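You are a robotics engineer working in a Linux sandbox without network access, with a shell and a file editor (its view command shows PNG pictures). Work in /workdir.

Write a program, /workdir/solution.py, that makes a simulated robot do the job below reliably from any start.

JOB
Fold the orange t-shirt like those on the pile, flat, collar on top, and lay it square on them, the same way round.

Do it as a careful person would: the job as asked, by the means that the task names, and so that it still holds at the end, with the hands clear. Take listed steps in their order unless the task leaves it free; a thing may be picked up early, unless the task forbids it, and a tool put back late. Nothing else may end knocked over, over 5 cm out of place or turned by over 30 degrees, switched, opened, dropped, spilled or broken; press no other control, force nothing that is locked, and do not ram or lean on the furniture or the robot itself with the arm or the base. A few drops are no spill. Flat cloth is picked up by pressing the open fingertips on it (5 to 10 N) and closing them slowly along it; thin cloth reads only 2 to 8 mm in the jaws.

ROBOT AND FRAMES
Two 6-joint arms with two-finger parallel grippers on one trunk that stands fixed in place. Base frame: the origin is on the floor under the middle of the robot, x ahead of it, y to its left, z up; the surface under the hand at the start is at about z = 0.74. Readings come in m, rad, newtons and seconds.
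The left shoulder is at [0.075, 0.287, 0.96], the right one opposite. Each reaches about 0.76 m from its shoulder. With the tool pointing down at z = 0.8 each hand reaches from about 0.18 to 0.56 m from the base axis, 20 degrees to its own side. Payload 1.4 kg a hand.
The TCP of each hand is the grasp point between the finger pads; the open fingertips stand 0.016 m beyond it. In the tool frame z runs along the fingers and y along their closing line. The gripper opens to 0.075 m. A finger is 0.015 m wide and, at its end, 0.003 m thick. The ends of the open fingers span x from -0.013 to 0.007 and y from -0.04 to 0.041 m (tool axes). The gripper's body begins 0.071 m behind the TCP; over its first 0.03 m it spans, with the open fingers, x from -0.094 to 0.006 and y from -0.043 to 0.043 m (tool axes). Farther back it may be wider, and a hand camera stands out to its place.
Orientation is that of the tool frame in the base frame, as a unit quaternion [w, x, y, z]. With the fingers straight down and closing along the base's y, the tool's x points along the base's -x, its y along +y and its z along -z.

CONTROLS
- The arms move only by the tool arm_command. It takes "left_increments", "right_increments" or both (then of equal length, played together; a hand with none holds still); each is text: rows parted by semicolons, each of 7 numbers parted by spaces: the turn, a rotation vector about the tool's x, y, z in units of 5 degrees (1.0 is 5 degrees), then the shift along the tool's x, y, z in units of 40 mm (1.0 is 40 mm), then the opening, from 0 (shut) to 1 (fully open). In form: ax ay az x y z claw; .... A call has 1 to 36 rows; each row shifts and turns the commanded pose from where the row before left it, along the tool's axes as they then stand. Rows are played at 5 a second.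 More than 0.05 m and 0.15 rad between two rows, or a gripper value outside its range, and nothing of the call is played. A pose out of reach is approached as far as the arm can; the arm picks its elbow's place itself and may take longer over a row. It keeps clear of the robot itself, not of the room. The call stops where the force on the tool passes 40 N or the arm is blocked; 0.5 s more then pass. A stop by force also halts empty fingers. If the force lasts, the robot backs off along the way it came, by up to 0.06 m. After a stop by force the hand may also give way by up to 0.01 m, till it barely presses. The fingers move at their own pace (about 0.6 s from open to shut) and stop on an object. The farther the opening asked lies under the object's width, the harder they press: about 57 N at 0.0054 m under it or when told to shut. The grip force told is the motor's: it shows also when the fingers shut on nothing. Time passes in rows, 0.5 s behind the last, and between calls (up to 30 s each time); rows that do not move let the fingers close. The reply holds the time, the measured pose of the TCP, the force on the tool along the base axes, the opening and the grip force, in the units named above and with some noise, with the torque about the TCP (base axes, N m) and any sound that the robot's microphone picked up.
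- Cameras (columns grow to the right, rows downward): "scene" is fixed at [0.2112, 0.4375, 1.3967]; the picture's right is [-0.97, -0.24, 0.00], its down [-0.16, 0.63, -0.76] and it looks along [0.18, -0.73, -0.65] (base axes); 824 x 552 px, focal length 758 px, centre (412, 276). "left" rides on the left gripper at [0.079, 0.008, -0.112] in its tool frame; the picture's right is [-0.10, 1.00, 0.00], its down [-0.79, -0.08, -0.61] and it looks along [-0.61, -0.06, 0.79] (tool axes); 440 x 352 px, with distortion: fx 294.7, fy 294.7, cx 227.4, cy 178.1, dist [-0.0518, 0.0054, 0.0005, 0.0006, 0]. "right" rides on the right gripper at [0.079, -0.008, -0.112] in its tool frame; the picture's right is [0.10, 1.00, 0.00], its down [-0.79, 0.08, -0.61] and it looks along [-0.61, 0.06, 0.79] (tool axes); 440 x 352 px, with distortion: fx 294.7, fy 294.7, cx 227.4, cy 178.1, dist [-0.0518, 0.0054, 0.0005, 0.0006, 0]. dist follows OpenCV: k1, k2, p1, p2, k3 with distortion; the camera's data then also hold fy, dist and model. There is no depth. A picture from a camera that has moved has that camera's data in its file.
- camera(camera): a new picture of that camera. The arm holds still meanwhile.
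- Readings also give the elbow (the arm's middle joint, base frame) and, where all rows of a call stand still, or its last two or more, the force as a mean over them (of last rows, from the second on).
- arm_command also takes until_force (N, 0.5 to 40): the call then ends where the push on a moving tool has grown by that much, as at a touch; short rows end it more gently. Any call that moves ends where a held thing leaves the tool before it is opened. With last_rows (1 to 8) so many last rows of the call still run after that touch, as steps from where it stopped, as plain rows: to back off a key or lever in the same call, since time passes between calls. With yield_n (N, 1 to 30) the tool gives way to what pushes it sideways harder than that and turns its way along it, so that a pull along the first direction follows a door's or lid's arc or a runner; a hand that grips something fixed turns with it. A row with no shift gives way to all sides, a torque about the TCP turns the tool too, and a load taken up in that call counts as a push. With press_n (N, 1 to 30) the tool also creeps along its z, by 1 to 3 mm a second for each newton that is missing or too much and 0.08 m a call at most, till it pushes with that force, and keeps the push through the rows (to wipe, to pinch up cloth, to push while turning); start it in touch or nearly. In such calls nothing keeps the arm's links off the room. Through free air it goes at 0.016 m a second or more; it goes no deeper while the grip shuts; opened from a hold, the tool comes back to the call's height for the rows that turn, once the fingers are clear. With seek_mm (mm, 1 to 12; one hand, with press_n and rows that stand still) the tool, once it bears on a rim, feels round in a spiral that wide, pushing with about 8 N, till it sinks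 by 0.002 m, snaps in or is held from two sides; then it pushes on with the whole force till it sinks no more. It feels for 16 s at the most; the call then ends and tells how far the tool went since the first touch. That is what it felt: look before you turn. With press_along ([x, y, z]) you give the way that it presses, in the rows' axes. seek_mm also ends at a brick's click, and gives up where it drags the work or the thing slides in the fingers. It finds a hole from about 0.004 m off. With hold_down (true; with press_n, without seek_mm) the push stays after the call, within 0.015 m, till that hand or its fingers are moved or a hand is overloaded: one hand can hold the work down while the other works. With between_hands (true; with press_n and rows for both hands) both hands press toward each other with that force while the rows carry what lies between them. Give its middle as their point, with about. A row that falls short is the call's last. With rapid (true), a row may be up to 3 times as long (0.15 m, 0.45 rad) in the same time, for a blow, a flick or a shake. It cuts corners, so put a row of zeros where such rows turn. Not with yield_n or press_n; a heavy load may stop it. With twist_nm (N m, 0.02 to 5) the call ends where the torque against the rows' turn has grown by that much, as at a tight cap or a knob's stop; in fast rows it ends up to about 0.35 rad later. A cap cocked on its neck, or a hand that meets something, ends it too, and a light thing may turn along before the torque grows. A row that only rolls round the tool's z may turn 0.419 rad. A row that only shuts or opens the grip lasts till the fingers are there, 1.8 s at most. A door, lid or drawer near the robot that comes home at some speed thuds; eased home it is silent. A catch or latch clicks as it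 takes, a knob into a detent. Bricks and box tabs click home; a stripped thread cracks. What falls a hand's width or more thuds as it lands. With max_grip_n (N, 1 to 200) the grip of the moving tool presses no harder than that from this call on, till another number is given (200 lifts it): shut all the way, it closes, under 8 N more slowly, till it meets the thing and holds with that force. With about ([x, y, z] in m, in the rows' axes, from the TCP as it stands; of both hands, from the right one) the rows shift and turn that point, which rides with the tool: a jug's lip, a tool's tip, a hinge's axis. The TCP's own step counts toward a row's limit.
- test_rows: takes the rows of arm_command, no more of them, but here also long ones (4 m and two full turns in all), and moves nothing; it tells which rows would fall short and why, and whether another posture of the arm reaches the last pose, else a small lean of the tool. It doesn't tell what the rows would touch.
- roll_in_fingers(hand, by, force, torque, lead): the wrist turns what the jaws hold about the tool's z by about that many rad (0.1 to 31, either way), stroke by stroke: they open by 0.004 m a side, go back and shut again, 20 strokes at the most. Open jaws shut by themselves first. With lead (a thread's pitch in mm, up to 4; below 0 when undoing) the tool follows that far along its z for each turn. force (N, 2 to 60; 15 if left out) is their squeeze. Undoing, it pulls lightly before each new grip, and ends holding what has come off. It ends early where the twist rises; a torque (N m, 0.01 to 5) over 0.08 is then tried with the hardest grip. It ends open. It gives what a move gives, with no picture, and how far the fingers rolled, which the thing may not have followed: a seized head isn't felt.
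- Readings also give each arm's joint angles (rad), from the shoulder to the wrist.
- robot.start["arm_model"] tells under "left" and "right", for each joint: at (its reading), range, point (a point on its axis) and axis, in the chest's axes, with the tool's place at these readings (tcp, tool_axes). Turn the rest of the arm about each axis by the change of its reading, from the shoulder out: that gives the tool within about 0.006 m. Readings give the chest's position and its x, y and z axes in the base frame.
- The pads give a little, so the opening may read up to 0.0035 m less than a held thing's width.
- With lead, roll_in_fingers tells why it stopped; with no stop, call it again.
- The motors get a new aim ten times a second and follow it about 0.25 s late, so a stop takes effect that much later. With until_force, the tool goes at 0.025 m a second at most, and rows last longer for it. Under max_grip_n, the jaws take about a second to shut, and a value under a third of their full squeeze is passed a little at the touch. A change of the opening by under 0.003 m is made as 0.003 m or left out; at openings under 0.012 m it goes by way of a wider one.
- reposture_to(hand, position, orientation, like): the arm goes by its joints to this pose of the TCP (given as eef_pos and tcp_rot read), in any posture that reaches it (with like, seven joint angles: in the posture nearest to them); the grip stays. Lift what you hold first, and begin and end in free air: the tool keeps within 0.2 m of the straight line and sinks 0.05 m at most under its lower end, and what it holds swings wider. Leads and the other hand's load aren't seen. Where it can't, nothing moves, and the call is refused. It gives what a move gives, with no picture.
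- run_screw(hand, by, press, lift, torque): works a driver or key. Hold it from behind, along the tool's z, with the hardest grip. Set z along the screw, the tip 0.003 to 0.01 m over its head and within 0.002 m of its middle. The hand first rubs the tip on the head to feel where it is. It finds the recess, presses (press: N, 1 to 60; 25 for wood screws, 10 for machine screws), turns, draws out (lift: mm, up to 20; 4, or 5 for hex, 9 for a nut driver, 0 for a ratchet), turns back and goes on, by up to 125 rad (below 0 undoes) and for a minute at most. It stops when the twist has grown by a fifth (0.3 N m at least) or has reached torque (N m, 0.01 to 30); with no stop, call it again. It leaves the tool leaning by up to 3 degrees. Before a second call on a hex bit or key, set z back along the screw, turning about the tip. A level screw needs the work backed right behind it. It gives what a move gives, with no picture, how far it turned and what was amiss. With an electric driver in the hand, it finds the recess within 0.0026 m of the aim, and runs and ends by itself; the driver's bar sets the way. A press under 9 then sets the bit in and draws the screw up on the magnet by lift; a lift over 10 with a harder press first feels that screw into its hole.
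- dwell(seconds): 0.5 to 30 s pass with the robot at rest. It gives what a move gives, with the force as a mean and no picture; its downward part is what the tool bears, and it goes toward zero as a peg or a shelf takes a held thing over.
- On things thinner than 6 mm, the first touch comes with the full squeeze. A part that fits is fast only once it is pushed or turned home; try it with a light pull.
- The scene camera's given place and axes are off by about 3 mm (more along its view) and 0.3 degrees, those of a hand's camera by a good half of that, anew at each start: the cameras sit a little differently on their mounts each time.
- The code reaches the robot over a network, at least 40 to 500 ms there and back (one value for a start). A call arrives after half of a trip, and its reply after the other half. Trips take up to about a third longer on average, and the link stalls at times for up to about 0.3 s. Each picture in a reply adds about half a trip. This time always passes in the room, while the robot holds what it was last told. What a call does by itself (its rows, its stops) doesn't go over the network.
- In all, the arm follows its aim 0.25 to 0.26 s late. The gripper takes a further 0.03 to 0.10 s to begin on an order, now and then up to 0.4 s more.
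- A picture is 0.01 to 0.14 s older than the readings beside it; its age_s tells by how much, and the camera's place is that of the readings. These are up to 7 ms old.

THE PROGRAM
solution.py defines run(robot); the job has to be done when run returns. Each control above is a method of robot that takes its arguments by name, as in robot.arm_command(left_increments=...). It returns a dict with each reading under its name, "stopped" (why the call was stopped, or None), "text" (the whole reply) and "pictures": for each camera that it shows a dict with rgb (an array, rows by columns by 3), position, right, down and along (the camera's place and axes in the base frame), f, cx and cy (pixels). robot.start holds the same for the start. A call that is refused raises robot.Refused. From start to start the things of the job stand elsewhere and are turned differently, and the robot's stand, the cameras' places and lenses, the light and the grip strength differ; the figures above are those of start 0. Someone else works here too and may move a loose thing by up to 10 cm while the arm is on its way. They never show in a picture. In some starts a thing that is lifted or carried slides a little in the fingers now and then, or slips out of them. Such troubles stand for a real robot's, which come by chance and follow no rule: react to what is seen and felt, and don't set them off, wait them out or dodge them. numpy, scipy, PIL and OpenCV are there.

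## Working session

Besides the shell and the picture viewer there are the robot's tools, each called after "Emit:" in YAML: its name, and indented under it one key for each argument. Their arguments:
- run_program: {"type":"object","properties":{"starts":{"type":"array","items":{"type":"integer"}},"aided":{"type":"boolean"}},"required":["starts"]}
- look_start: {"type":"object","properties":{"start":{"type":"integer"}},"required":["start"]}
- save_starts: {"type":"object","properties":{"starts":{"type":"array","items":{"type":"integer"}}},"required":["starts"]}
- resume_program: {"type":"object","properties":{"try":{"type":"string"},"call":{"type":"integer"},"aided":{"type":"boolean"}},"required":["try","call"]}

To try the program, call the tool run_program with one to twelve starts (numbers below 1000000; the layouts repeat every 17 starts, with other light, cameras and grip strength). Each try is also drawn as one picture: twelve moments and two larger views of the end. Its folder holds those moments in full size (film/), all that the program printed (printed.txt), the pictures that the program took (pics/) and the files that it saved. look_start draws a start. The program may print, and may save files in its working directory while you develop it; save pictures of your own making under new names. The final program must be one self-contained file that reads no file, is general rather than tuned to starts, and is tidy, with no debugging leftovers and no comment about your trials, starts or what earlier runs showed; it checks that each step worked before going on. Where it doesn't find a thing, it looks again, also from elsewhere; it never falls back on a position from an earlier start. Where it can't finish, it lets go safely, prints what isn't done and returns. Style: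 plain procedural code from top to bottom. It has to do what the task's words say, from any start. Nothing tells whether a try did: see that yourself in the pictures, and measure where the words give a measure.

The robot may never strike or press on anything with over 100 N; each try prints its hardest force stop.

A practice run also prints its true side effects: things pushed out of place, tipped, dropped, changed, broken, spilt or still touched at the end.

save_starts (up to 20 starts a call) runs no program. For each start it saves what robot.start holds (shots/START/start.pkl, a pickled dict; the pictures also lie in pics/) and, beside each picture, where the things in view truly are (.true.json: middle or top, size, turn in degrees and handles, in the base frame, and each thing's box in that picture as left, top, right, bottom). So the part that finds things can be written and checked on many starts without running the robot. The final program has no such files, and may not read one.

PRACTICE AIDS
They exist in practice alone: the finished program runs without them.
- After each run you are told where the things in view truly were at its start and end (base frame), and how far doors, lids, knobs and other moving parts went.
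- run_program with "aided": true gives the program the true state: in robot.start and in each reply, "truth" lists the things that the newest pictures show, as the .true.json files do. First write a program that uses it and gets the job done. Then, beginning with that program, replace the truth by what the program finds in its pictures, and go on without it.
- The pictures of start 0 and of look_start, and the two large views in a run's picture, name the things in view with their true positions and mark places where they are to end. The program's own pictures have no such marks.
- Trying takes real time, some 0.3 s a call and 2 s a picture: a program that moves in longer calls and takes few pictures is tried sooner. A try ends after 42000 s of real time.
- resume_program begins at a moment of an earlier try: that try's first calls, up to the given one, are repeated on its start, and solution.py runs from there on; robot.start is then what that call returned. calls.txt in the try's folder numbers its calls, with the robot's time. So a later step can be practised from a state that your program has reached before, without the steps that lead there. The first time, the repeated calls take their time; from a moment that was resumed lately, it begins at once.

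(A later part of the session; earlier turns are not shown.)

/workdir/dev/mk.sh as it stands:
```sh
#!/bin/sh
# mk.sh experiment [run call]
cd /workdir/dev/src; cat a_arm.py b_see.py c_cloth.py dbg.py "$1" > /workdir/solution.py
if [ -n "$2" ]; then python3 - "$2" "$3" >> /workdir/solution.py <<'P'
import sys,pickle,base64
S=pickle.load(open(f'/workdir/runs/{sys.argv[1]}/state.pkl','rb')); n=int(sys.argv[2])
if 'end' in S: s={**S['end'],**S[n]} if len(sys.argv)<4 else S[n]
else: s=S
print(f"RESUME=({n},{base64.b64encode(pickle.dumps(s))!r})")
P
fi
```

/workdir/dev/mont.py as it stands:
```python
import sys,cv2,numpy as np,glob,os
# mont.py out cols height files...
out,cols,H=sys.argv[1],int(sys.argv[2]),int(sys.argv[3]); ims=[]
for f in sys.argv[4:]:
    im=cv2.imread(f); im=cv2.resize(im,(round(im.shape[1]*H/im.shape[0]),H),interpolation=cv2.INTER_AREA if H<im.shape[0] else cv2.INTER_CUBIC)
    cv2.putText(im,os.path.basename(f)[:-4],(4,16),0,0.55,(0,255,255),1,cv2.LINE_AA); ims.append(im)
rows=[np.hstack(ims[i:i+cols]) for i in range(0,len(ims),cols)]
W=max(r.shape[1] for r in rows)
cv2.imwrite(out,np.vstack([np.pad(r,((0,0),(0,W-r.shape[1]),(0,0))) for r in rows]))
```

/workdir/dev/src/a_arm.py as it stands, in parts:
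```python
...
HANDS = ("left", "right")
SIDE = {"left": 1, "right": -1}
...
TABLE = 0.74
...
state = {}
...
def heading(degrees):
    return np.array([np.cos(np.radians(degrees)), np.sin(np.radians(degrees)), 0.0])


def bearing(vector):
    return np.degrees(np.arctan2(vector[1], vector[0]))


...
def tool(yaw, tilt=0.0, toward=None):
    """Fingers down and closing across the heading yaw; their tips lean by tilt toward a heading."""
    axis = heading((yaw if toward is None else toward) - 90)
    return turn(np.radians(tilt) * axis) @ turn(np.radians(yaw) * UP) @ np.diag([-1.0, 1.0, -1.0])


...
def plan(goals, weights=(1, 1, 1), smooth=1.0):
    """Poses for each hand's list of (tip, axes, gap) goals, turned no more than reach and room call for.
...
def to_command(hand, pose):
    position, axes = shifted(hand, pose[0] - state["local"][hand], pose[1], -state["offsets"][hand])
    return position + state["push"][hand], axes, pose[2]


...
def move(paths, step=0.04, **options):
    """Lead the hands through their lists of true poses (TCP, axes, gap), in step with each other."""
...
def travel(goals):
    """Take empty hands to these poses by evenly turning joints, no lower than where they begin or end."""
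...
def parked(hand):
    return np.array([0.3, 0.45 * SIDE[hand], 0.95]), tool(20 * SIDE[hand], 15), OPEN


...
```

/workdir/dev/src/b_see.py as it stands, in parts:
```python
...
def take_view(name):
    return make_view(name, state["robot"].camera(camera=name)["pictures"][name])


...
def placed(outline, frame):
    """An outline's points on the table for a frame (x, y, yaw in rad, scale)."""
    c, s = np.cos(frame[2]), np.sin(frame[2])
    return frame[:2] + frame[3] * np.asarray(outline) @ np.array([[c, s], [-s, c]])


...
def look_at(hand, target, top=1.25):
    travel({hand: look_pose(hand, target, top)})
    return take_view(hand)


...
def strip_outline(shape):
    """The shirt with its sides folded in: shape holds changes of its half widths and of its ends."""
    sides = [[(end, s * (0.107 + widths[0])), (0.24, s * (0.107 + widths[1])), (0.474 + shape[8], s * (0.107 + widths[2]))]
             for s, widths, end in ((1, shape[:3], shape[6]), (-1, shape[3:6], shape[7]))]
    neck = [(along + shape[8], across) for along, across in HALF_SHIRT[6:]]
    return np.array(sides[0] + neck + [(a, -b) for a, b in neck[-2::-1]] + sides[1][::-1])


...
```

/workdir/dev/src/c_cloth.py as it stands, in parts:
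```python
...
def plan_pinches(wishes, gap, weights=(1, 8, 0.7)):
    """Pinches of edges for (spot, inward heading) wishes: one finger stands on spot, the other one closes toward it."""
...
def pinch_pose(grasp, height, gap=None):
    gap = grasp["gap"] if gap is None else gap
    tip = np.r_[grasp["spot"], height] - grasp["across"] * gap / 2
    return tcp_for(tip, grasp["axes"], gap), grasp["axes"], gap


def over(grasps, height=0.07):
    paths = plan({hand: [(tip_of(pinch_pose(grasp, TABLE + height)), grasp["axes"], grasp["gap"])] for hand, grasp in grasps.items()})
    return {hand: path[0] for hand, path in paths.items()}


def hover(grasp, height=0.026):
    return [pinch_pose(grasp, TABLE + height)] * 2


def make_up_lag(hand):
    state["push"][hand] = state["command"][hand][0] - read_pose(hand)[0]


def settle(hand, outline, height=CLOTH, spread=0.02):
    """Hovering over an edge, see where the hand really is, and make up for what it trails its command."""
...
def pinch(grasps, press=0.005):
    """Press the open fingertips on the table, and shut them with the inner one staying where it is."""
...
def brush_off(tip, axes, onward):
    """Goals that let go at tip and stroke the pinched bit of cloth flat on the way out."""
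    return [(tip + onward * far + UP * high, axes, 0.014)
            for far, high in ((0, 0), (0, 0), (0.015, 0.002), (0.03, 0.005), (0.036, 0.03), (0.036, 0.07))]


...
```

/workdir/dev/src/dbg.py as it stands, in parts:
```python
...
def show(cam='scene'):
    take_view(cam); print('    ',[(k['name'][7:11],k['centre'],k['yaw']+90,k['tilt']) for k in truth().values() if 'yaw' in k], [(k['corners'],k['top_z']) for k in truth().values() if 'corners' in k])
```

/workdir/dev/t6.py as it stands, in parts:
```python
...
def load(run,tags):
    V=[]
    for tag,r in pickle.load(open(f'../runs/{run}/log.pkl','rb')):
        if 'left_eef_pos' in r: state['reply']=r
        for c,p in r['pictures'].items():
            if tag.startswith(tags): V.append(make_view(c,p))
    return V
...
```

View /tmp/m.png

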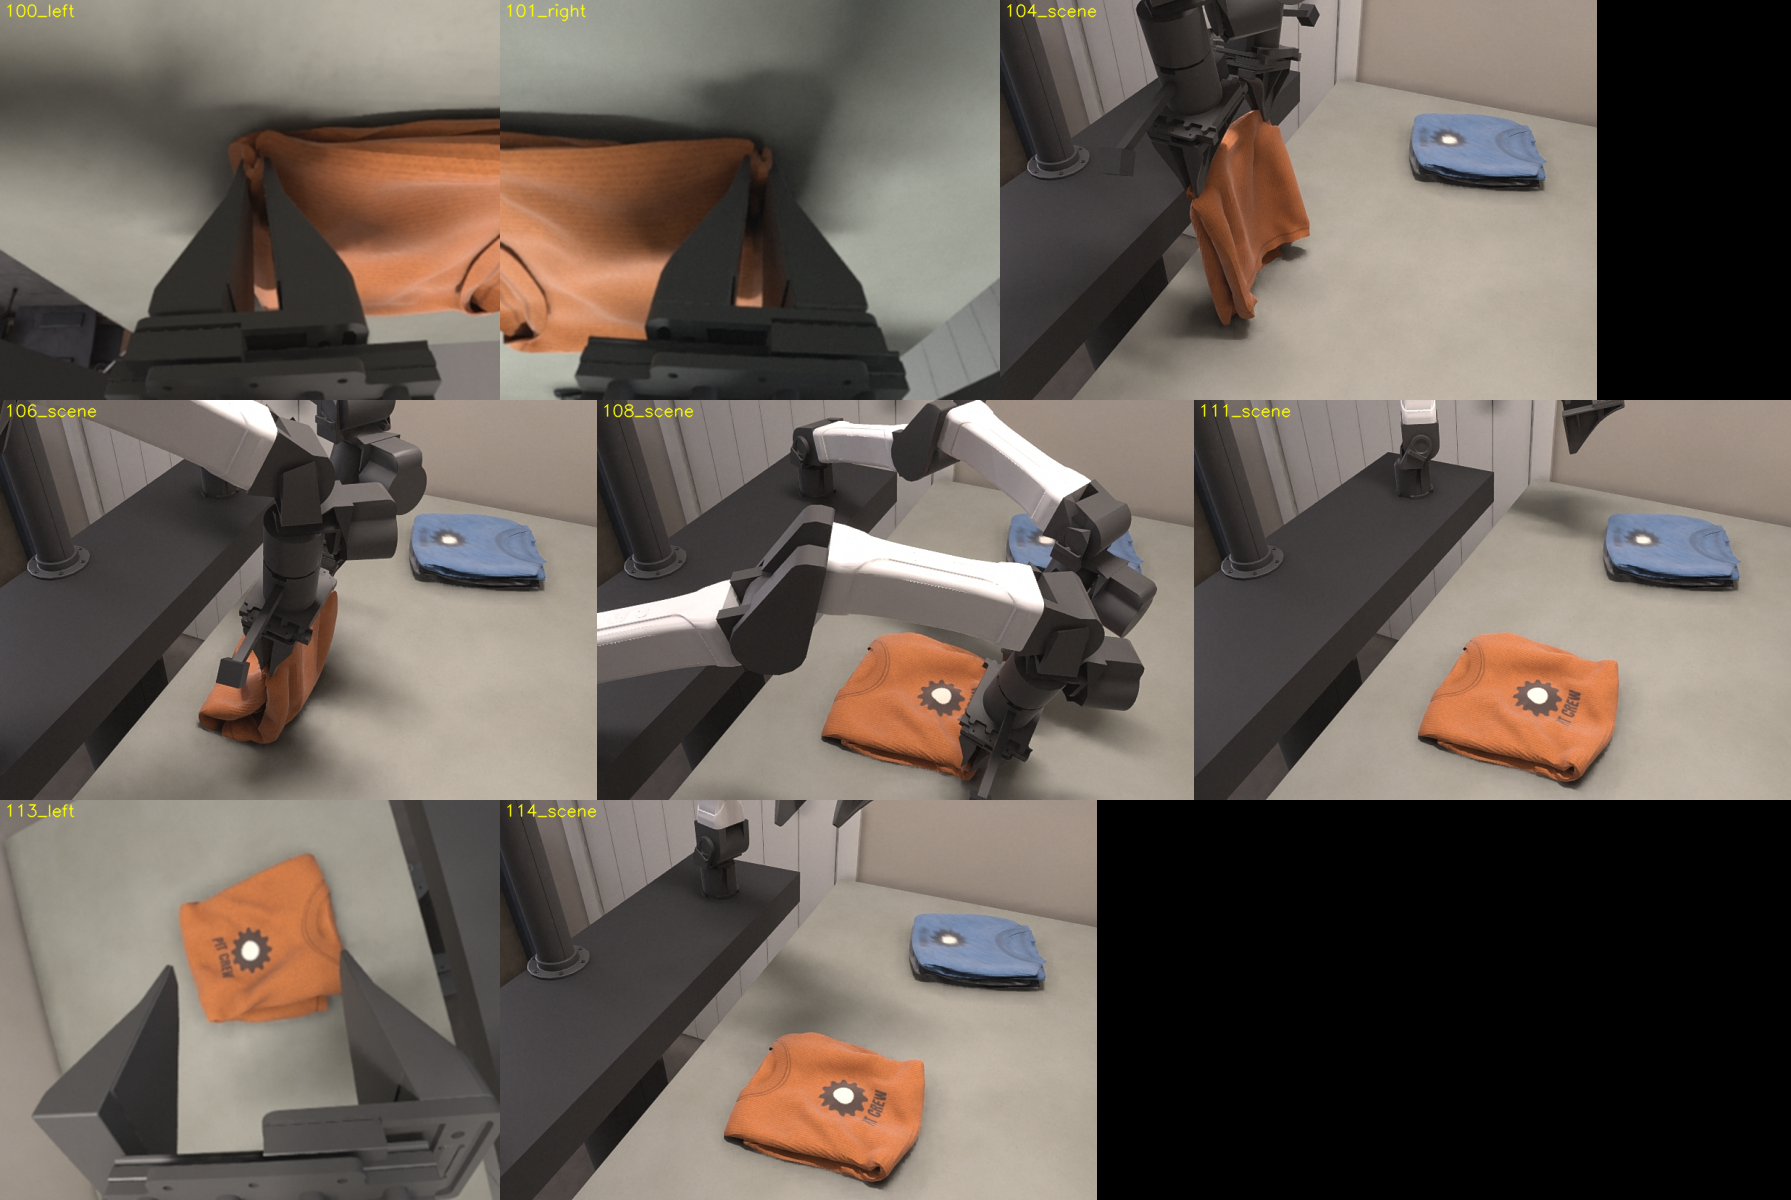

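```bash
cd /workdir; ls runs/010_start15/pics | grep png | tr '\n' ' '; cat runs/011_start15/calls.txt | sed -n 40,56p | cut -c1-120; head -5 runs/011_start15/printed.txt | cut -c1-200; grep -n "strip\|shirt now" -A1 runs/010_start15/printed.txt | cut -c1-200
```

```text
000_left.png 000_right.png 000_scene.png 002_scene.png 004_left.png 007_left.png 011_right.png 013_right.png 019_right.png 023_right.png 025_left.png 030_left.png 033_scene.png 037_scene.png 039_right.png 045_left.png 048_left.png 051_right.png 056_right.png 058_scene.png 062_scene.png 064_right.png 069_left.png 070_right.png 074_left.png 075_right.png 077_scene.png 078_left.png 080_scene.png 084_scene.png 086_right.png 40 73.2 s camera
41 74.8 s arm_command
42 75.7 s arm_command
43 78.1 s arm_command
44 78.4 s camera
45 82.5 s arm_command
46 82.8 s camera
47 85.1 s arm_command
48 89.1 s arm_command
49 89.3 s camera
50 92.5 s arm_command
51 92.7 s camera
52 95.9 s arm_command
53 98.7 s arm_command
54 99.9 s arm_command
55 100.1 s camera
56 100.6 s camera
   pinch left [0.238 0.088] yaw 23.0 change 0 tilt -3
   pinch right [ 0.236 -0.084] yaw -25.0 change 0 tilt -3
   room 0.047704573052202146
[53] travel<fold_hem t=98.7 w=333 n=10 l tip=[0.231 0.102 0.813] err=[-4.  0.  4.] F=[-0.  0.  0.] gap=0.0498 gf=0
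[53] travel<fold_hem t=98.7 w=333 n=10 r tip=[ 0.234 -0.102  0.81 ] err=[-1. -0.  2.] F=[-0.  0.  2.] gap=0.05 gf=0
54:shirt now [0.2217 0.0017 0.0154 0.989 ] [0.46, 0.51]
55-   pinch left [ 0.238 -0.158] yaw 10.0 change 9 tilt 0
--
92:strip [ 0.2192  0.0025 -0.0172  0.989 ] [ 0.0008  0.0029 -0.004   0.0013  0.0012 -0.0071 -0.0008  0.0005  0.0002] [1.0, 0.81]
93-   pinch left [0.234 0.087] yaw -1.0 change 0 tilt -3
```

```bash
cd /workdir; python3 dev/mont.py /tmp/m.png 2 560 runs/010_start15/pics/{062_scene,064_right,037_scene,039_right}.png
```

```text
(no output)
```

View /tmp/m.png

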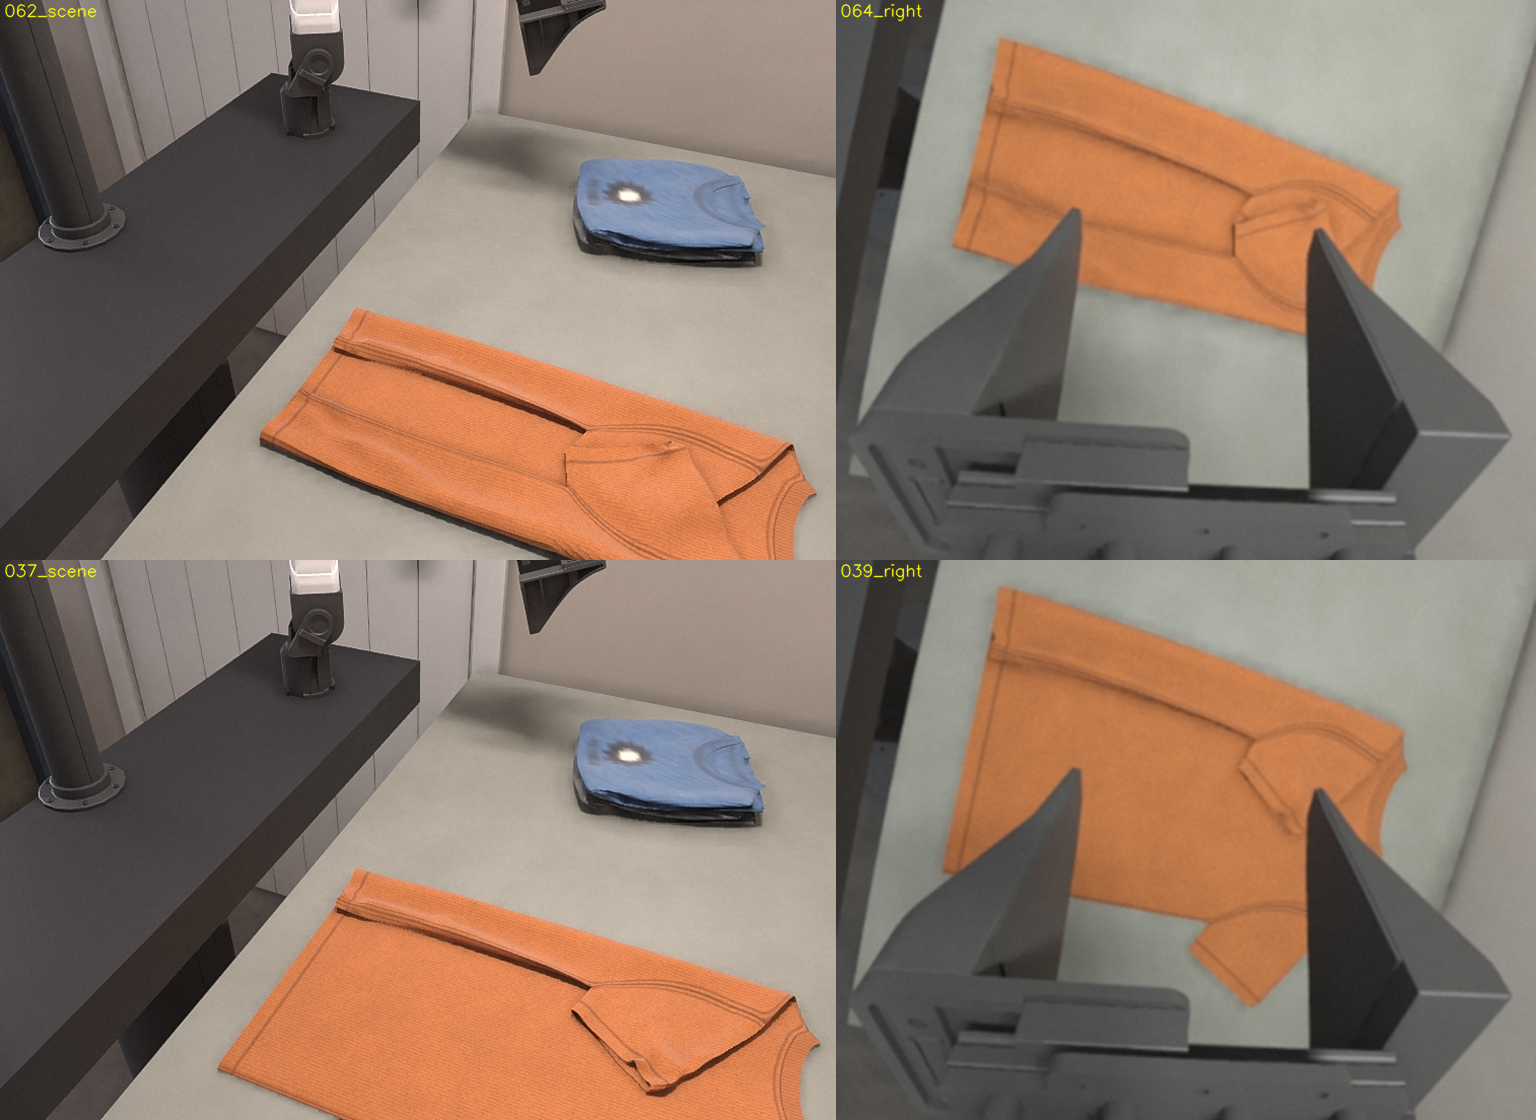

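```bash
cd /workdir/dev; python3 - <<'E'
import pickle
for r in ('010','011'):
    S=pickle.load(open(f'../runs/{r}_start15/state.pkl','rb')); print(r,list(S)[:30])
E
cat > src/x10.py <<'E'
def pp(paths):
    for h,p in paths.items(): print('     ',h,[(round(bearing(-k[1][:,0]*[1,1,0])),round(np.degrees(np.arccos(-k[1][2,2]))),round(bearing(k[1][:,2]))) for k in p])
    return paths
def job():
    for h in HANDS:
        state['local'][h]=np.zeros(3); state['push'][h]=np.zeros(3); state['command'][h]=to_command(h,parked(h))
    frame,shape=state['strip']; yaw=np.degrees(frame[2]); outline=strip_outline(shape)
    corners={'left':outline[2],'right':outline[-3]}
    held={h:corners[h]-[0.022,0.022*SIDE[h]] for h in HANDS}; print(held)
    G=plan_pinches({h:(placed(held[h],frame),yaw+180+45*SIDE[h]) for h in HANDS},0.055,(2,8,0.5))
    travel(pp({h:[p] for h,p in over(G,0.07).items()}) and over(G,0.07))
    move({h:hover(G[h],0.032) for h in HANDS}) or 1/0
    for h in HANDS: settle(h,placed(outline,frame),TABLE+0.006,0.012)
    pinch(G); move({h:[pinch_pose(G[h],TABLE,0.0)] for h in HANDS})
    for h in HANDS: take_view(h)
    start=held['left'][0]; end=0.02; middle=(start+end)/2; r=(start-end)/2
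    def goal(h,a,z,f,g=0.0):
        y=yaw-SIDE[h]*(45+90*f)
        return np.r_[placed([a,held[h][1]],frame),TABLE+z],tool(y,40-25*f),g
    way=[(start-0.002,0.02,0)]+[(middle+r*np.cos(a),0.012+0.012*a/np.pi+0.8*r*np.sin(a),a/np.pi) for a in np.radians([20,40,60,80,100,120,140,155,168,180])]
    P=pp(plan({h:[goal(h,*k) for k in way] for h in HANDS}))
    move({h:P[h][:6] for h in HANDS},0.035) or 1/0; show()
    move({h:P[h][6:] for h in HANDS},0.035) or 1/0; show()
    for h in HANDS: take_view(h); make_up_lag(h)
    move(pp(plan({h:brush_off(*goal(h,*way[-1])[:2],heading(yaw+180-45*SIDE[h])) for h in HANDS})))
    travel({h:parked(h) for h in HANDS}); show()
    look_at('left',np.array([0.35,0])); show()
E
./mk.sh x10.py 010_start15 52 && python3 fake.py 15 | grep -v blue | cut -c1-220
```

```text
010 ['offsets', 'local', 'push', 'command', 'frame', 'strip']
011 [53, 54, 55, 56, 57, 58, 59, 60, 61, 62, 63, 64, 65, 66, 67, 68, 69, 70, 71, 'end']
{'left': array([0.4522, 0.081 ]), 'right': array([ 0.4522, -0.0779])}
   pinch left [0.668 0.075] change -359 lean 0.0 tilt -45.0
   pinch right [ 0.665 -0.082] change -1 lean -0.0 tilt -43.0
      left [(-45, 46, -44)]
      right [(43, 44, 42)]
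[53] travel t=3.5 w=0 n=14 l tip=[0.695 0.089 0.819] err=[ 0. -0.  0.] F=[-1.  0.  0.] gap=0.05499975 gf=0
[53] travel t=3.5 w=0 n=14 r tip=[ 0.691 -0.101  0.816] err=[-0.  0. -0.] F=[-0.  0. -0.] gap=0.05499975 gf=0
[54]  t=4.6 w=0 n=2 l tip=[0.695 0.089 0.781] err=[ 0. -0. -0.] F=[-1.  0.  0.] gap=0.05499975 gf=0
[54]  t=4.6 w=0 n=2 r tip=[ 0.691 -0.101  0.778] err=[ 0.  0. -0.] F=[-0.  0. -0.] gap=0.05499975 gf=0
[55] settle camera {'camera': 'left'} w=0
   settle left [-0.1 -0.1  0. ] [ 13.6 -31.6   0.1] 41 111
[56] settle camera {'camera': 'right'} w=0
   settle right [ 0.1 -0.  -0. ] [ 7.5 22.7  0.1] 31 99
[57] pinch t=5.9 w=0 n=3 l tip=[0.682 0.121 0.745] err=[-0.  0.  0.] F=[-1.  0.  0.] gap=0.05499975 gf=0
[57] pinch t=5.9 w=0 n=3 r tip=[ 0.684 -0.124  0.745] err=[0. 0. 3.] F=[-0.  0. -0.] gap=0.05499975 gf=0
   touch left -4.0 0.004
   touch right -1.0 0.004
[58] pinch t=6.8 w=0 n=1 l tip=[0.682 0.121 0.745] err=[0. 0. 5.] F=[-1.  0.  0.] gap=0.05499975 gf=0
[58] pinch t=6.8 w=0 n=1 r tip=[ 0.684 -0.124  0.745] err=[0. 0. 8.] F=[-0.  0. -0.] gap=0.05499975 gf=0
   touch left -4.3 0.009
   touch right -1.0 0.009
[59] pinch t=9.1 w=0 n=8 l tip=[0.662 0.102 0.745] err=[-0.  0.  6.] F=[-1.  0.  0.] gap=0.004 gf=0
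[59] pinch t=9.1 w=0 n=8 r tip=[ 0.665 -0.104  0.745] err=[-0.  0.  6.] F=[-0.  0. -0.] gap=0.004 gf=0
[60]  t=10.0 w=0 n=1 l tip=[0.662 0.102 0.745] err=[-0.  0.  1.] F=[-1.  0.  0.] gap=0.004 gf=0
[60]  t=10.0 w=0 n=1 r tip=[ 0.665 -0.104  0.745] err=[-0.  0.  1.] F=[-0.  0. -0.] gap=0.004 gf=0
[61]  camera {'camera': 'left'} w=0
[62]  camera {'camera': 'right'} w=0
      left [(-46, 40, -46), (-56, 37, -56), (-66, 35, -66), (-76, 32, -76), (-86, 29, -86), (-96, 26, -96), (-106, 23, -106), (-116, 21, -117), (-123, 20, -126), (-130, 19, -136), (-135, 23, -150)]
      right [(44, 40, 44), (54, 37, 53), (64, 35, 63), (74, 32, 74), (84, 29, 84), (94, 26, 94), (104, 23, 104), (114, 21, 115), (121, 19, 124), (128, 19, 133), (133, 21, 147)]
[63]  t=13.3 w=0 n=13 l tip=[0.411 0.104 0.927] err=[-0.  0.  0.] F=[-1.  0.  0.] gap=0.004 gf=0
[63]  t=13.3 w=0 n=13 r tip=[ 0.414 -0.1    0.928] err=[0. 0. 0.] F=[-0.  0. -0.] gap=0.004 gf=0
[64] show camera {'camera': 'scene'} w=0
[65]  t=16.2 w=0 n=11 l tip=[0.233 0.105 0.759] err=[-0.  0. -0.] F=[-1.  0.  0.] gap=0.004 gf=0
[65]  t=16.2 w=0 n=11 r tip=[ 0.237 -0.095  0.762] err=[ 0. -0.  0.] F=[-0.  0. -0.] gap=0.004 gf=0
[66] show camera {'camera': 'scene'} w=0
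[67]  camera {'camera': 'left'} w=0
[68]  camera {'camera': 'right'} w=0
      left [(-135, 23, -151), (-135, 23, -151), (-135, 22, -150), (-135, 21, -148), (-136, 17, -142), (-136, 16, -139)]
      right [(133, 21, 147), (133, 21, 147), (133, 21, 147), (133, 20, 144), (134, 17, 139), (134, 16, 137)]
[69]  t=18.1 w=0 n=6 l tip=[0.207 0.13  0.829] err=[-0.  0. -0.] F=[-1.  0.  0.] gap=0.01400025 gf=0
[69]  t=18.1 w=0 n=6 r tip=[ 0.211 -0.12   0.832] err=[ 0. -0. -0.] F=[-0.  0. -0.] gap=0.01400025 gf=0
[70] travel t=22.8 w=0 n=20 l tip=[0.317 0.455 0.934] err=[-0.  0.  0.] F=[-1.  0.  0.] gap=0.075 gf=0
[70] travel t=22.8 w=0 n=20 r tip=[ 0.313 -0.457  0.933] err=[-0. -0.  0.] F=[-0.  0. -0.] gap=0.075 gf=0
[71] show camera {'camera': 'scene'} w=0
[72] travel<look_at t=25.9 w=1 n=12 l tip=[0.284 0.062 1.094] err=[-0.  0. -0.] F=[-1.  0.  0.] gap=0.075 gf=0
[73] look_at camera {'camera': 'left'} w=1
[74] show camera {'camera': 'scene'} w=1
```

Emit:
resume_program:
  try: "010_start15"
  call: 52
  aided: true

```text
start 15: the program ran to its end; ended at 127 s after 21 calls; force stops 0; side effects: none; picture: runs/022_start15/film.png
truly, at the start (base frame, m): orange t-shirt middle [0.493, -0.005, 0.742], its own corners (two of the hem, then the upper outer ends) [[0.231, -0.184, 0.742], [0.236, 0.181, 0.743], [0.624, 0.267, 0.743], [0.616, -0.282, 0.743]], the middle of its top edge [0.717, -0.009, 0.742], 100% lying open; folded blue t-shirt middle [0.515, 0.451, 0.771], turned -72.0 degrees; folded grey t-shirt middle [0.517, 0.458, 0.75], turned -74.0 degrees
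truly, at the end (base frame, m): orange t-shirt middle [0.328, -0.007, 0.754], its own corners (two of the hem, then the upper outer ends) [[0.25, -0.035, 0.756], [0.248, 0.046, 0.748], [0.287, 0.036, 0.751], [0.31, -0.114, 0.741]], the middle of its top edge [0.197, 0.003, 0.742], 31% lying open
': 'left'} w=51
[61]  camera {'camera': 'right'} w=55
      left [(-46, 41, -44), (-55, 39, -53), (-65, 36, -62), (-76, 32, -74), (-86, 29, -85), (-96, 27, -95), (-106, 25, -103), (-115, 26, -108), (-123, 27, -111), (-130, 28, -115), (-137, 28, -122)]
      right [(44, 40, 44), (54, 38, 53), (64, 35, 63), (74, 32, 73), (84, 29, 83), (94, 27, 93), (104, 25, 101), (113, 25, 107), (121, 26, 111), (128, 26, 115), (134, 27, 123)]
[62]  t=110.8 w=89 n=13 l tip=[0.41  0.072 0.934] err=[-5.  0. -0.] F=[ 3. -2.  1.] gap=0.003 gf=54
[62]  t=110.8 w=89 n=13 r tip=[ 0.406 -0.073  0.931] err=[-2.  1. -1.] F=[4. 1. 1.] gap=0.003 gf=36
[63] show camera {'camera': 'scene'} w=92
     [('blue', [0.515, 0.451, 0.771], 18.0, 0), ('grey', [0.517, 0.458, 0.75], 16.0, 0)] [([[0.46, -0.118, 0.777], [0.487, 0.093, 0.756], [0.246, 0.108, 0.752], [0.24, -0.103, 0.745]], 0.944)]
[64]  t=113.9 w=118 n=10 l tip=[0.232 0.079 0.769] err=[-5.  5.  1.] F=[-0.  0. -0.] gap=0.0027 gf=54
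[64]  t=113.9 w=118 n=10 r tip=[ 0.229 -0.076  0.768] err=[-3. -7.  2.] F=[0. 0. 1.] gap=0.003 gf=36
[65] show camera {'camera': 'scene'} w=122
     [] [([[0.213, -0.091, 0.758], [0.431, -0.118, 0.754], [0.442, 0.093, 0.762], [0.239, 0.104, 0.76]], 0.793)]
[66]  camera {'camera': 'left'} w=127
[67]  camera {'camera': 'right'} w=132
      left [(-137, 28, -121), (-137, 28, -121), (-136, 23, -127), (-136, 20, -137), (-136, 17, -137), (-136, 16, -136)]
      right [(134, 27, 122), (134, 27, 123), (133, 23, 129), (133, 23, 143), (134, 18, 139), (134, 17, 137)]
[68]  t=117.2 w=153 n=6 l tip=[0.218 0.084 0.834] err=[ 2. -9. -0.] F=[-1.  1. -1.] gap=0.0138 gf=0
[68]  t=117.2 w=153 n=6 r tip=[ 0.211 -0.078  0.833] err=[ 3.  8. -1.] F=[ 1. -0. -1.] gap=0.014 gf=0
[69] travel t=122.2 w=158 n=20 l tip=[0.317 0.455 0.934] err=[ 0.  0. -0.] F=[ 0. -1. -2.] gap=0.0747 gf=0
[69] travel t=122.2 w=158 n=20 r tip=[ 0.316 -0.458  0.932] err=[ 3. -0. -1.] F=[ 0.  0. -2.] gap=0.075 gf=0
[70] show camera {'camera': 'scene'} w=159
     [('blue', [0.515, 0.451, 0.771], 18.0, 0), ('grey', [0.517, 0.458, 0.75], 16.0, 0)] [([[0.208, -0.103, 0.745], [0.431, -0.118, 0.754], [0.443, 0.093, 0.762], [0.207, 0.094, 0.752]], 0.78)]
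[71] travel<look_at t=125.9 w=161 n=12 l tip=[0.287 0.063 1.092] err=[ 2.  1. -1.] F=[-1.  0. -3.] gap=0.0747 gf=0
[72] look_at camera {'camera': 'left'} w=162
[73] show camera {'camera': 'scene'} w=163
     [] [([[0.208, -0.103, 0.745], [0.431, -0.118, 0.754], [0.443, 0.093, 0.762], [0.207, 0.094, 0.752]], 0.78)]
```

```bash
cd /workdir; head -24 runs/022_start15/printed.txt | cut -c1-200; python3 dev/mont.py /tmp/m.png 4 340 $(ls runs/022_start15/pics/*.png)
```

```text
{'left': array([0.4522, 0.081 ]), 'right': array([ 0.4522, -0.0779])}
   pinch left [0.668 0.075] change -359 lean 0.0 tilt -45.0
   pinch right [ 0.665 -0.082] change -1 lean -0.0 tilt -43.0
      left [(-45, 46, -44)]
      right [(43, 44, 42)]
[53] travel t=99.6 w=3 n=14 l tip=[0.69  0.092 0.819] err=[-4.  3. -1.] F=[-6.  1. -0.] gap=0.0548 gf=0
[53] travel t=99.6 w=3 n=14 r tip=[ 0.689 -0.103  0.817] err=[-2. -1.  1.] F=[-6. -1.  1.] gap=0.055 gf=0
[54]  t=100.8 w=4 n=2 l tip=[0.692 0.092 0.78 ] err=[-3.  2. -1.] F=[-1. -0.  1.] gap=0.0548 gf=0
[54]  t=100.8 w=4 n=2 r tip=[ 0.69  -0.103  0.78 ] err=[-1. -1.  2.] F=[-4. -1.  0.] gap=0.055 gf=0
[55] settle camera {'camera': 'left'} w=4
   settle left [-0.1  0.1  0.1] [8.7 0.4 0. ] 72 206
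[56] settle camera {'camera': 'right'} w=5
   settle right [ 0.  -0.1  0. ] [12.5 -3.   0. ] 75 391
[57] pinch t=103.0 w=13 n=3 l tip=[0.688 0.087 0.752] err=[-1.  0.  5.] F=[-6.  2.  4.] gap=0.0548 gf=0
[57] pinch t=103.0 w=13 n=3 r tip=[ 0.682 -0.094  0.749] err=[2. 3. 9.] F=[-0. -1.  5.] gap=0.055 gf=0
   touch left 2.3 0.004
   touch right 2.9 0.004
[58] pinch t=105.4 w=38 n=8 l tip=[0.678 0.066 0.753] err=[ 8. -1.  7.] F=[6. 0. 2.] gap=0.003 gf=54
[58] pinch t=105.4 w=38 n=8 r tip=[ 0.674 -0.075  0.751] err=[13.  1. 10.] F=[ 4. -1.  4.] gap=0.003 gf=36
[59]  t=106.4 w=48 n=1 l tip=[0.672 0.068 0.754] err=[ 5. -1.  3.] F=[ 5. -1.  0.] gap=0.003 gf=54
[59]  t=106.4 w=48 n=1 r tip=[ 0.67  -0.075  0.753] err=[10.  2.  5.] F=[5. 1. 0.] gap=0.003 gf=36
[60]  camera {'camera': 'left'} w=51
[61]  camera {'camera': 'right'} w=55
      left [(-46, 41, -44), (-55, 39, -53), (-65, 36, -62), (-76, 32, -74), (-86, 29, -85), (-96, 27, -95), (-106, 25, -103), (-115, 26, -108), (-123, 27, -111), (-130, 28, -115), (-137, 28, -122)]
```

View /tmp/m.png

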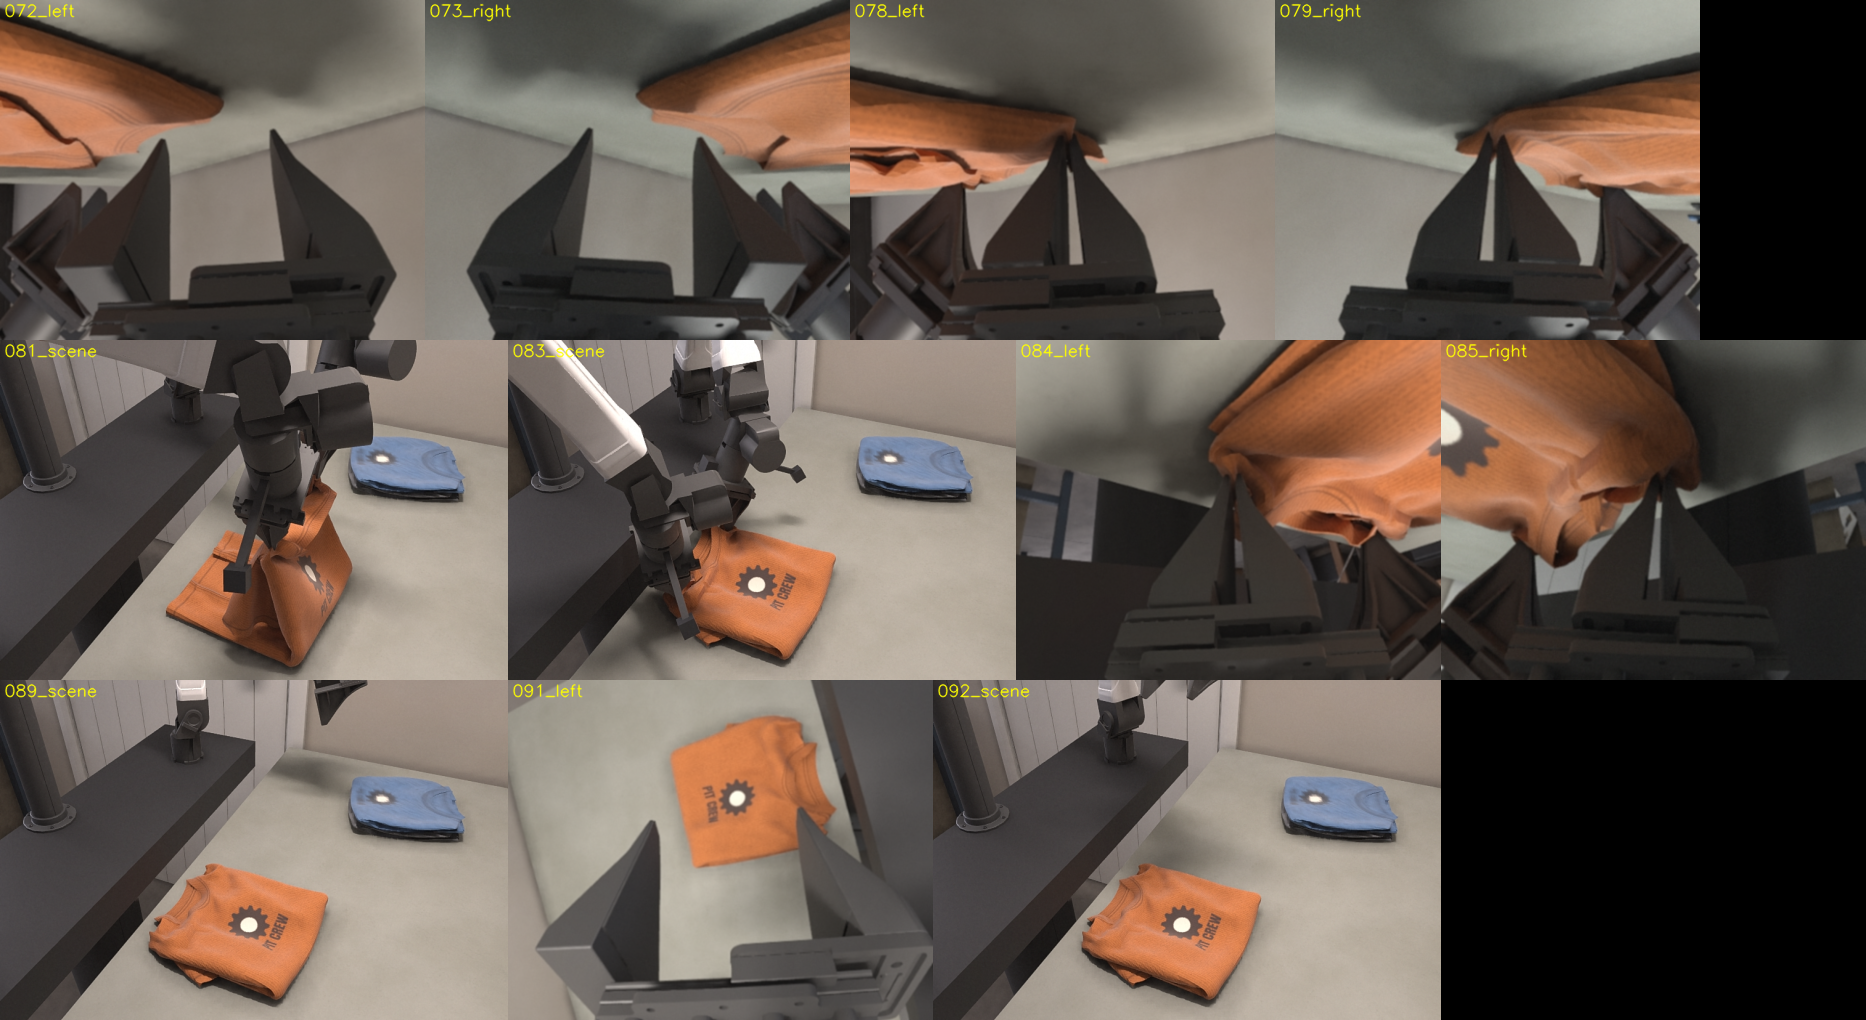

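```bash
cd /workdir; cat > dev/crop.py <<'E'
import sys,cv2,numpy as np,os
# crop.py out cols size files... : square crops round the orange
out,cols,S=sys.argv[1],int(sys.argv[2]),int(sys.argv[3]); ims=[]
for f in sys.argv[4:]:
    im=cv2.imread(f); b,g,r=np.moveaxis(cv2.GaussianBlur(im,(0,0),1)+4.0,-1,0); m=((r-g>0.2*(r+g))&(r>1.8*b)).astype('u1')
    n,l,st,_=cv2.connectedComponentsWithStats(m)
    if n>1:
        big=[k for k in range(1,n) if st[k,4]>0.25*st[1:,4].max()]; ys,xs=np.nonzero(np.isin(l,big)); c=np.array([xs.min()+xs.max(),ys.min()+ys.max()])/2; h=max(np.ptp(xs),np.ptp(ys))*0.65+10
    else: c=np.array(im.shape[1::-1])/2; h=max(c)
    k=S/2/h; im=cv2.warpAffine(im,np.array([[k,0,S/2-k*c[0]],[0,k,S/2-k*c[1]]]),(S,S),flags=cv2.INTER_CUBIC)
    cv2.putText(im,f.split('/')[-3][:12]+' '+os.path.basename(f)[:-4],(4,16),0,0.5,(0,255,255),1,cv2.LINE_AA); ims.append(im)
rows=[np.hstack(ims[i:i+cols]) for i in range(0,len(ims),cols)]; W=max(r.shape[1] for r in rows)
cv2.imwrite(out,np.vstack([np.pad(r,((0,0),(0,W-r.shape[1]),(0,0))) for r in rows]))
E
python3 dev/crop.py /tmp/m.png 3 560 runs/022_start15/pics/{081_scene,089_scene,091_left}.png
```

```text
(no output)
```

View /tmp/m.png

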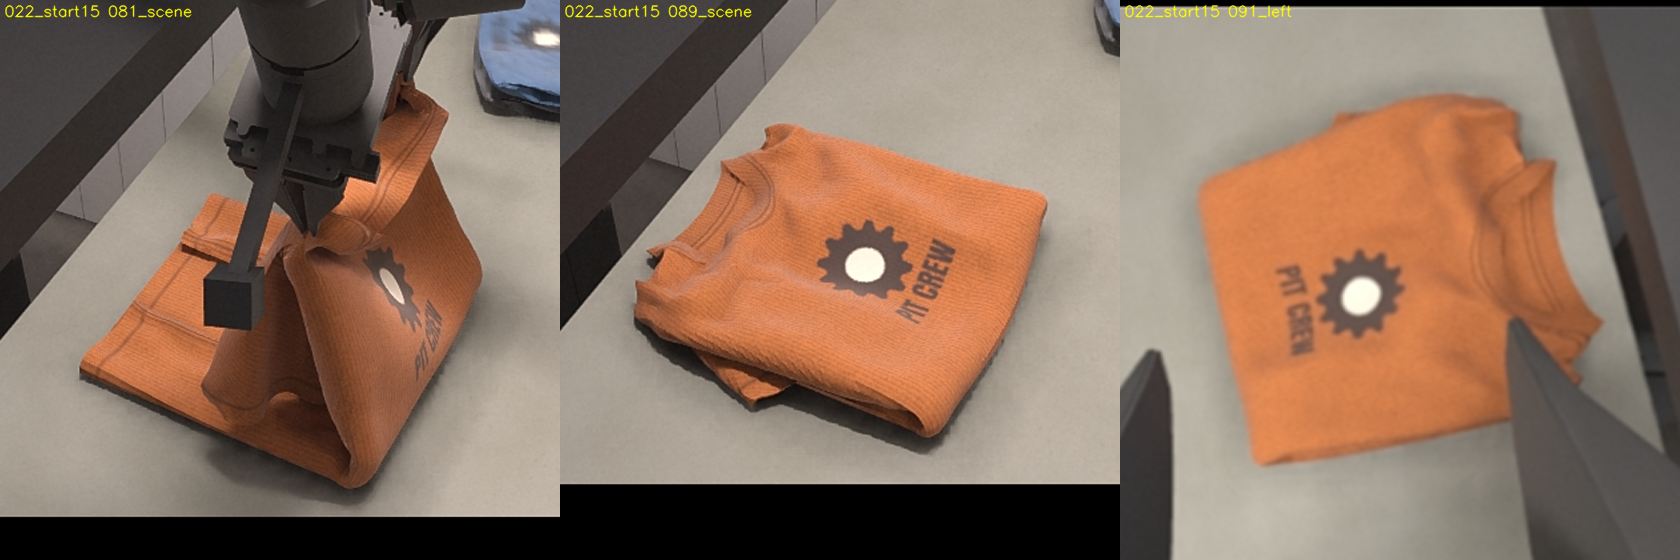

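```bash
cd /workdir/dev; python3 - <<'E'
s=open('src/x10.py').read()
a=s.index("    def goal"); 
s=s[:a]+'''    def goal(h,a,z,f,g=0.0):
        y=yaw-SIDE[h]*(45+90*f)
        return np.r_[placed([a,held[h][1]+0.004*SIDE[h]*min(1,3*f)],frame),TABLE+z],tool(y,40-25*f),g
    way=[(start-0.002,0.02,0),(start-0.015,0.05,0.05),(start-0.05,0.075,0.2),(start-0.1,0.085,0.4),(start-0.16,0.085,0.6),(start-0.22,0.085,0.8),(start-0.28,0.085,0.9),(end+0.1,0.075,1),(end+0.05,0.06,1),(end+0.015,0.04,1),(end,0.02,1)]
    P=pp(plan({h:[goal(h,*k) for k in way] for h in HANDS}))
    move({h:P[h][:7] for h in HANDS},0.035) or 1/0; show()
    move({h:P[h][7:] for h in HANDS},0.035) or 1/0; show()
    for h in HANDS: make_up_lag(h)
    move(pp(plan({h:brush_off(*goal(h,*way[-1])[:2],heading(yaw+180-45*SIDE[h])) for h in HANDS})))
    travel({h:parked(h) for h in HANDS}); show()
    look_at('left',np.array([0.35,0])); show()
'''
open('src/x10.py','w').write(s)
E
./mk.sh x10.py 010_start15 52 && python3 fake.py 15 | grep -v blue | cut -c1-220 | tail -15
```

```text
[63]  t=13.7 w=0 n=15 r tip=[ 0.388 -0.103  0.824] err=[-0.  0.  0.] F=[-0.  0. -0.] gap=0.004 gf=0
[64] show camera {'camera': 'scene'} w=0
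[65]  t=15.8 w=0 n=7 l tip=[0.233 0.109 0.755] err=[-0.  0.  0.] F=[-1.  0.  0.] gap=0.004 gf=0
[65]  t=15.8 w=0 n=7 r tip=[ 0.237 -0.099  0.757] err=[-0.  0.  0.] F=[-0.  0. -0.] gap=0.004 gf=0
[66] show camera {'camera': 'scene'} w=0
      left [(-135, 24, -152), (-135, 24, -152), (-134, 25, -153), (-135, 23, -151), (-136, 18, -144), (-136, 16, -140)]
      right [(133, 22, 149), (133, 22, 149), (133, 24, 150), (133, 22, 147), (134, 18, 141), (134, 16, 138)]
[67]  t=17.7 w=0 n=6 l tip=[0.207 0.134 0.825] err=[-0.  0.  0.] F=[-1.  0.  0.] gap=0.01400025 gf=0
[67]  t=17.7 w=0 n=6 r tip=[ 0.211 -0.124  0.828] err=[-0.  0.  0.] F=[-0.  0. -0.] gap=0.01400025 gf=0
[68] travel t=22.4 w=1 n=20 l tip=[0.317 0.455 0.934] err=[0. 0. 0.] F=[-1.  0.  0.] gap=0.075 gf=0
[68] travel t=22.4 w=1 n=20 r tip=[ 0.313 -0.457  0.933] err=[-0.  0.  0.] F=[-0.  0. -0.] gap=0.075 gf=0
[69] show camera {'camera': 'scene'} w=1
[70] travel<look_at t=25.5 w=1 n=12 l tip=[0.284 0.062 1.094] err=[-0.  0.  0.] F=[-1.  0.  0.] gap=0.075 gf=0
[71] look_at camera {'camera': 'left'} w=1
[72] show camera {'camera': 'scene'} w=1
```

Emit:
resume_program:
  try: "010_start15"
  call: 52
  aided: true

```text
start 15: the program ran to its end; ended at 126 s after 19 calls; force stops 0; side effects: none; picture: runs/023_start15/film.png
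truly, at the start (base frame, m): orange t-shirt middle [0.493, -0.005, 0.742], its own corners (two of the hem, then the upper outer ends) [[0.231, -0.184, 0.742], [0.236, 0.181, 0.743], [0.624, 0.267, 0.743], [0.616, -0.282, 0.743]], the middle of its top edge [0.717, -0.009, 0.742], 100% lying open; folded blue t-shirt middle [0.515, 0.451, 0.771], turned -72.0 degrees; folded grey t-shirt middle [0.517, 0.458, 0.75], turned -74.0 degrees
truly, at the end (base frame, m): orange t-shirt middle [0.336, -0.002, 0.752], its own corners (two of the hem, then the upper outer ends) [[0.238, -0.036, 0.753], [0.234, 0.049, 0.749], [0.296, -0.039, 0.756], [0.319, 0.02, 0.745]], the middle of its top edge [0.206, 0.005, 0.742], 30% lying open
eft'} w=46
[61]  camera {'camera': 'right'} w=50
      left [(-46, 40, -46), (-50, 39, -50), (-64, 35, -64), (-82, 31, -81), (-100, 26, -97), (-118, 24, -110), (-128, 24, -113), (-138, 24, -116), (-138, 24, -117), (-138, 25, -120), (-138, 27, -129)]
      right [(44, 40, 44), (48, 39, 48), (62, 35, 62), (80, 31, 79), (98, 26, 96), (115, 24, 111), (124, 24, 115), (133, 24, 121), (133, 24, 122), (133, 25, 124), (132, 27, 129)]
[62]  t=111.1 w=90 n=15 l tip=[0.383 0.078 0.829] err=[-7.  2. -0.] F=[ 2. -1. -0.] gap=0.003 gf=54
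[62]  t=111.1 w=90 n=15 r tip=[ 0.382 -0.078  0.826] err=[-3. -1. -1.] F=[ 3.  0. -0.] gap=0.0032 gf=38
[63] show camera {'camera': 'scene'} w=94
     [('blue', [0.515, 0.451, 0.771], 18.0, 0), ('grey', [0.517, 0.458, 0.75], 16.0, 0)] [([[0.238, -0.103, 0.746], [0.511, -0.104, 0.758], [0.512, 0.098, 0.756], [0.24, 0.108, 0.752]], 0.858)]
[64]  t=113.7 w=117 n=7 l tip=[0.238 0.08  0.765] err=[-0.  2.  2.] F=[0. 1. 0.] gap=0.003 gf=54
[64]  t=113.7 w=117 n=7 r tip=[ 0.236 -0.077  0.763] err=[ 1. -3.  1.] F=[ 1. -0.  2.] gap=0.0032 gf=38
[65] show camera {'camera': 'scene'} w=122
     [('grey', [0.517, 0.458, 0.75], 16.0, 0), ('blue', [0.515, 0.451, 0.771], 18.0, 0)] [([[0.232, -0.102, 0.742], [0.446, -0.105, 0.754], [0.443, 0.1, 0.756], [0.233, 0.112, 0.746]], 0.785)]
      left [(-137, 28, -128), (-137, 28, -128), (-136, 24, -135), (-136, 20, -140), (-136, 17, -138), (-136, 16, -137)]
      right [(132, 27, 130), (132, 27, 130), (133, 23, 137), (133, 21, 142), (134, 17, 138), (134, 16, 136)]
[66]  t=116.3 w=142 n=6 l tip=[0.217 0.091 0.829] err=[ 4. -9. -1.] F=[ 0.  0. -1.] gap=0.014 gf=0
[66]  t=116.3 w=142 n=6 r tip=[ 0.211 -0.085  0.829] err=[ 5.  8. -2.] F=[ 0. -0. -1.] gap=0.0143 gf=0
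[67] travel t=121.3 w=145 n=20 l tip=[0.32  0.456 0.931] err=[ 3.  1. -4.] F=[-0. -1. -1.] gap=0.075 gf=0
[67] travel t=121.3 w=145 n=20 r tip=[ 0.317 -0.457  0.929] err=[ 4.  0. -4.] F=[-0.  1. -2.] gap=0.075 gf=0
[68] show camera {'camera': 'scene'} w=146
     [('blue', [0.515, 0.451, 0.771], 18.0, 0), ('grey', [0.517, 0.458, 0.75], 16.0, 0)] [([[0.218, -0.094, 0.771], [0.446, -0.105, 0.754], [0.444, 0.1, 0.755], [0.216, 0.102, 0.762]], 0.78)]
[69] travel<look_at t=125.0 w=148 n=12 l tip=[0.29  0.065 1.091] err=[ 5.  3. -2.] F=[ 0.  0. -1.] gap=0.075 gf=0
[70] look_at camera {'camera': 'left'} w=149
[71] show camera {'camera': 'scene'} w=150
     [] [([[0.218, -0.094, 0.771], [0.446, -0.105, 0.754], [0.444, 0.1, 0.755], [0.216, 0.102, 0.762]], 0.78)]
```

```bash
cd /workdir; python3 dev/crop.py /tmp/m.png 4 460 $(ls runs/023_start15/pics/*.png | tail -5 | head -4)
```

```text
(no output)
```

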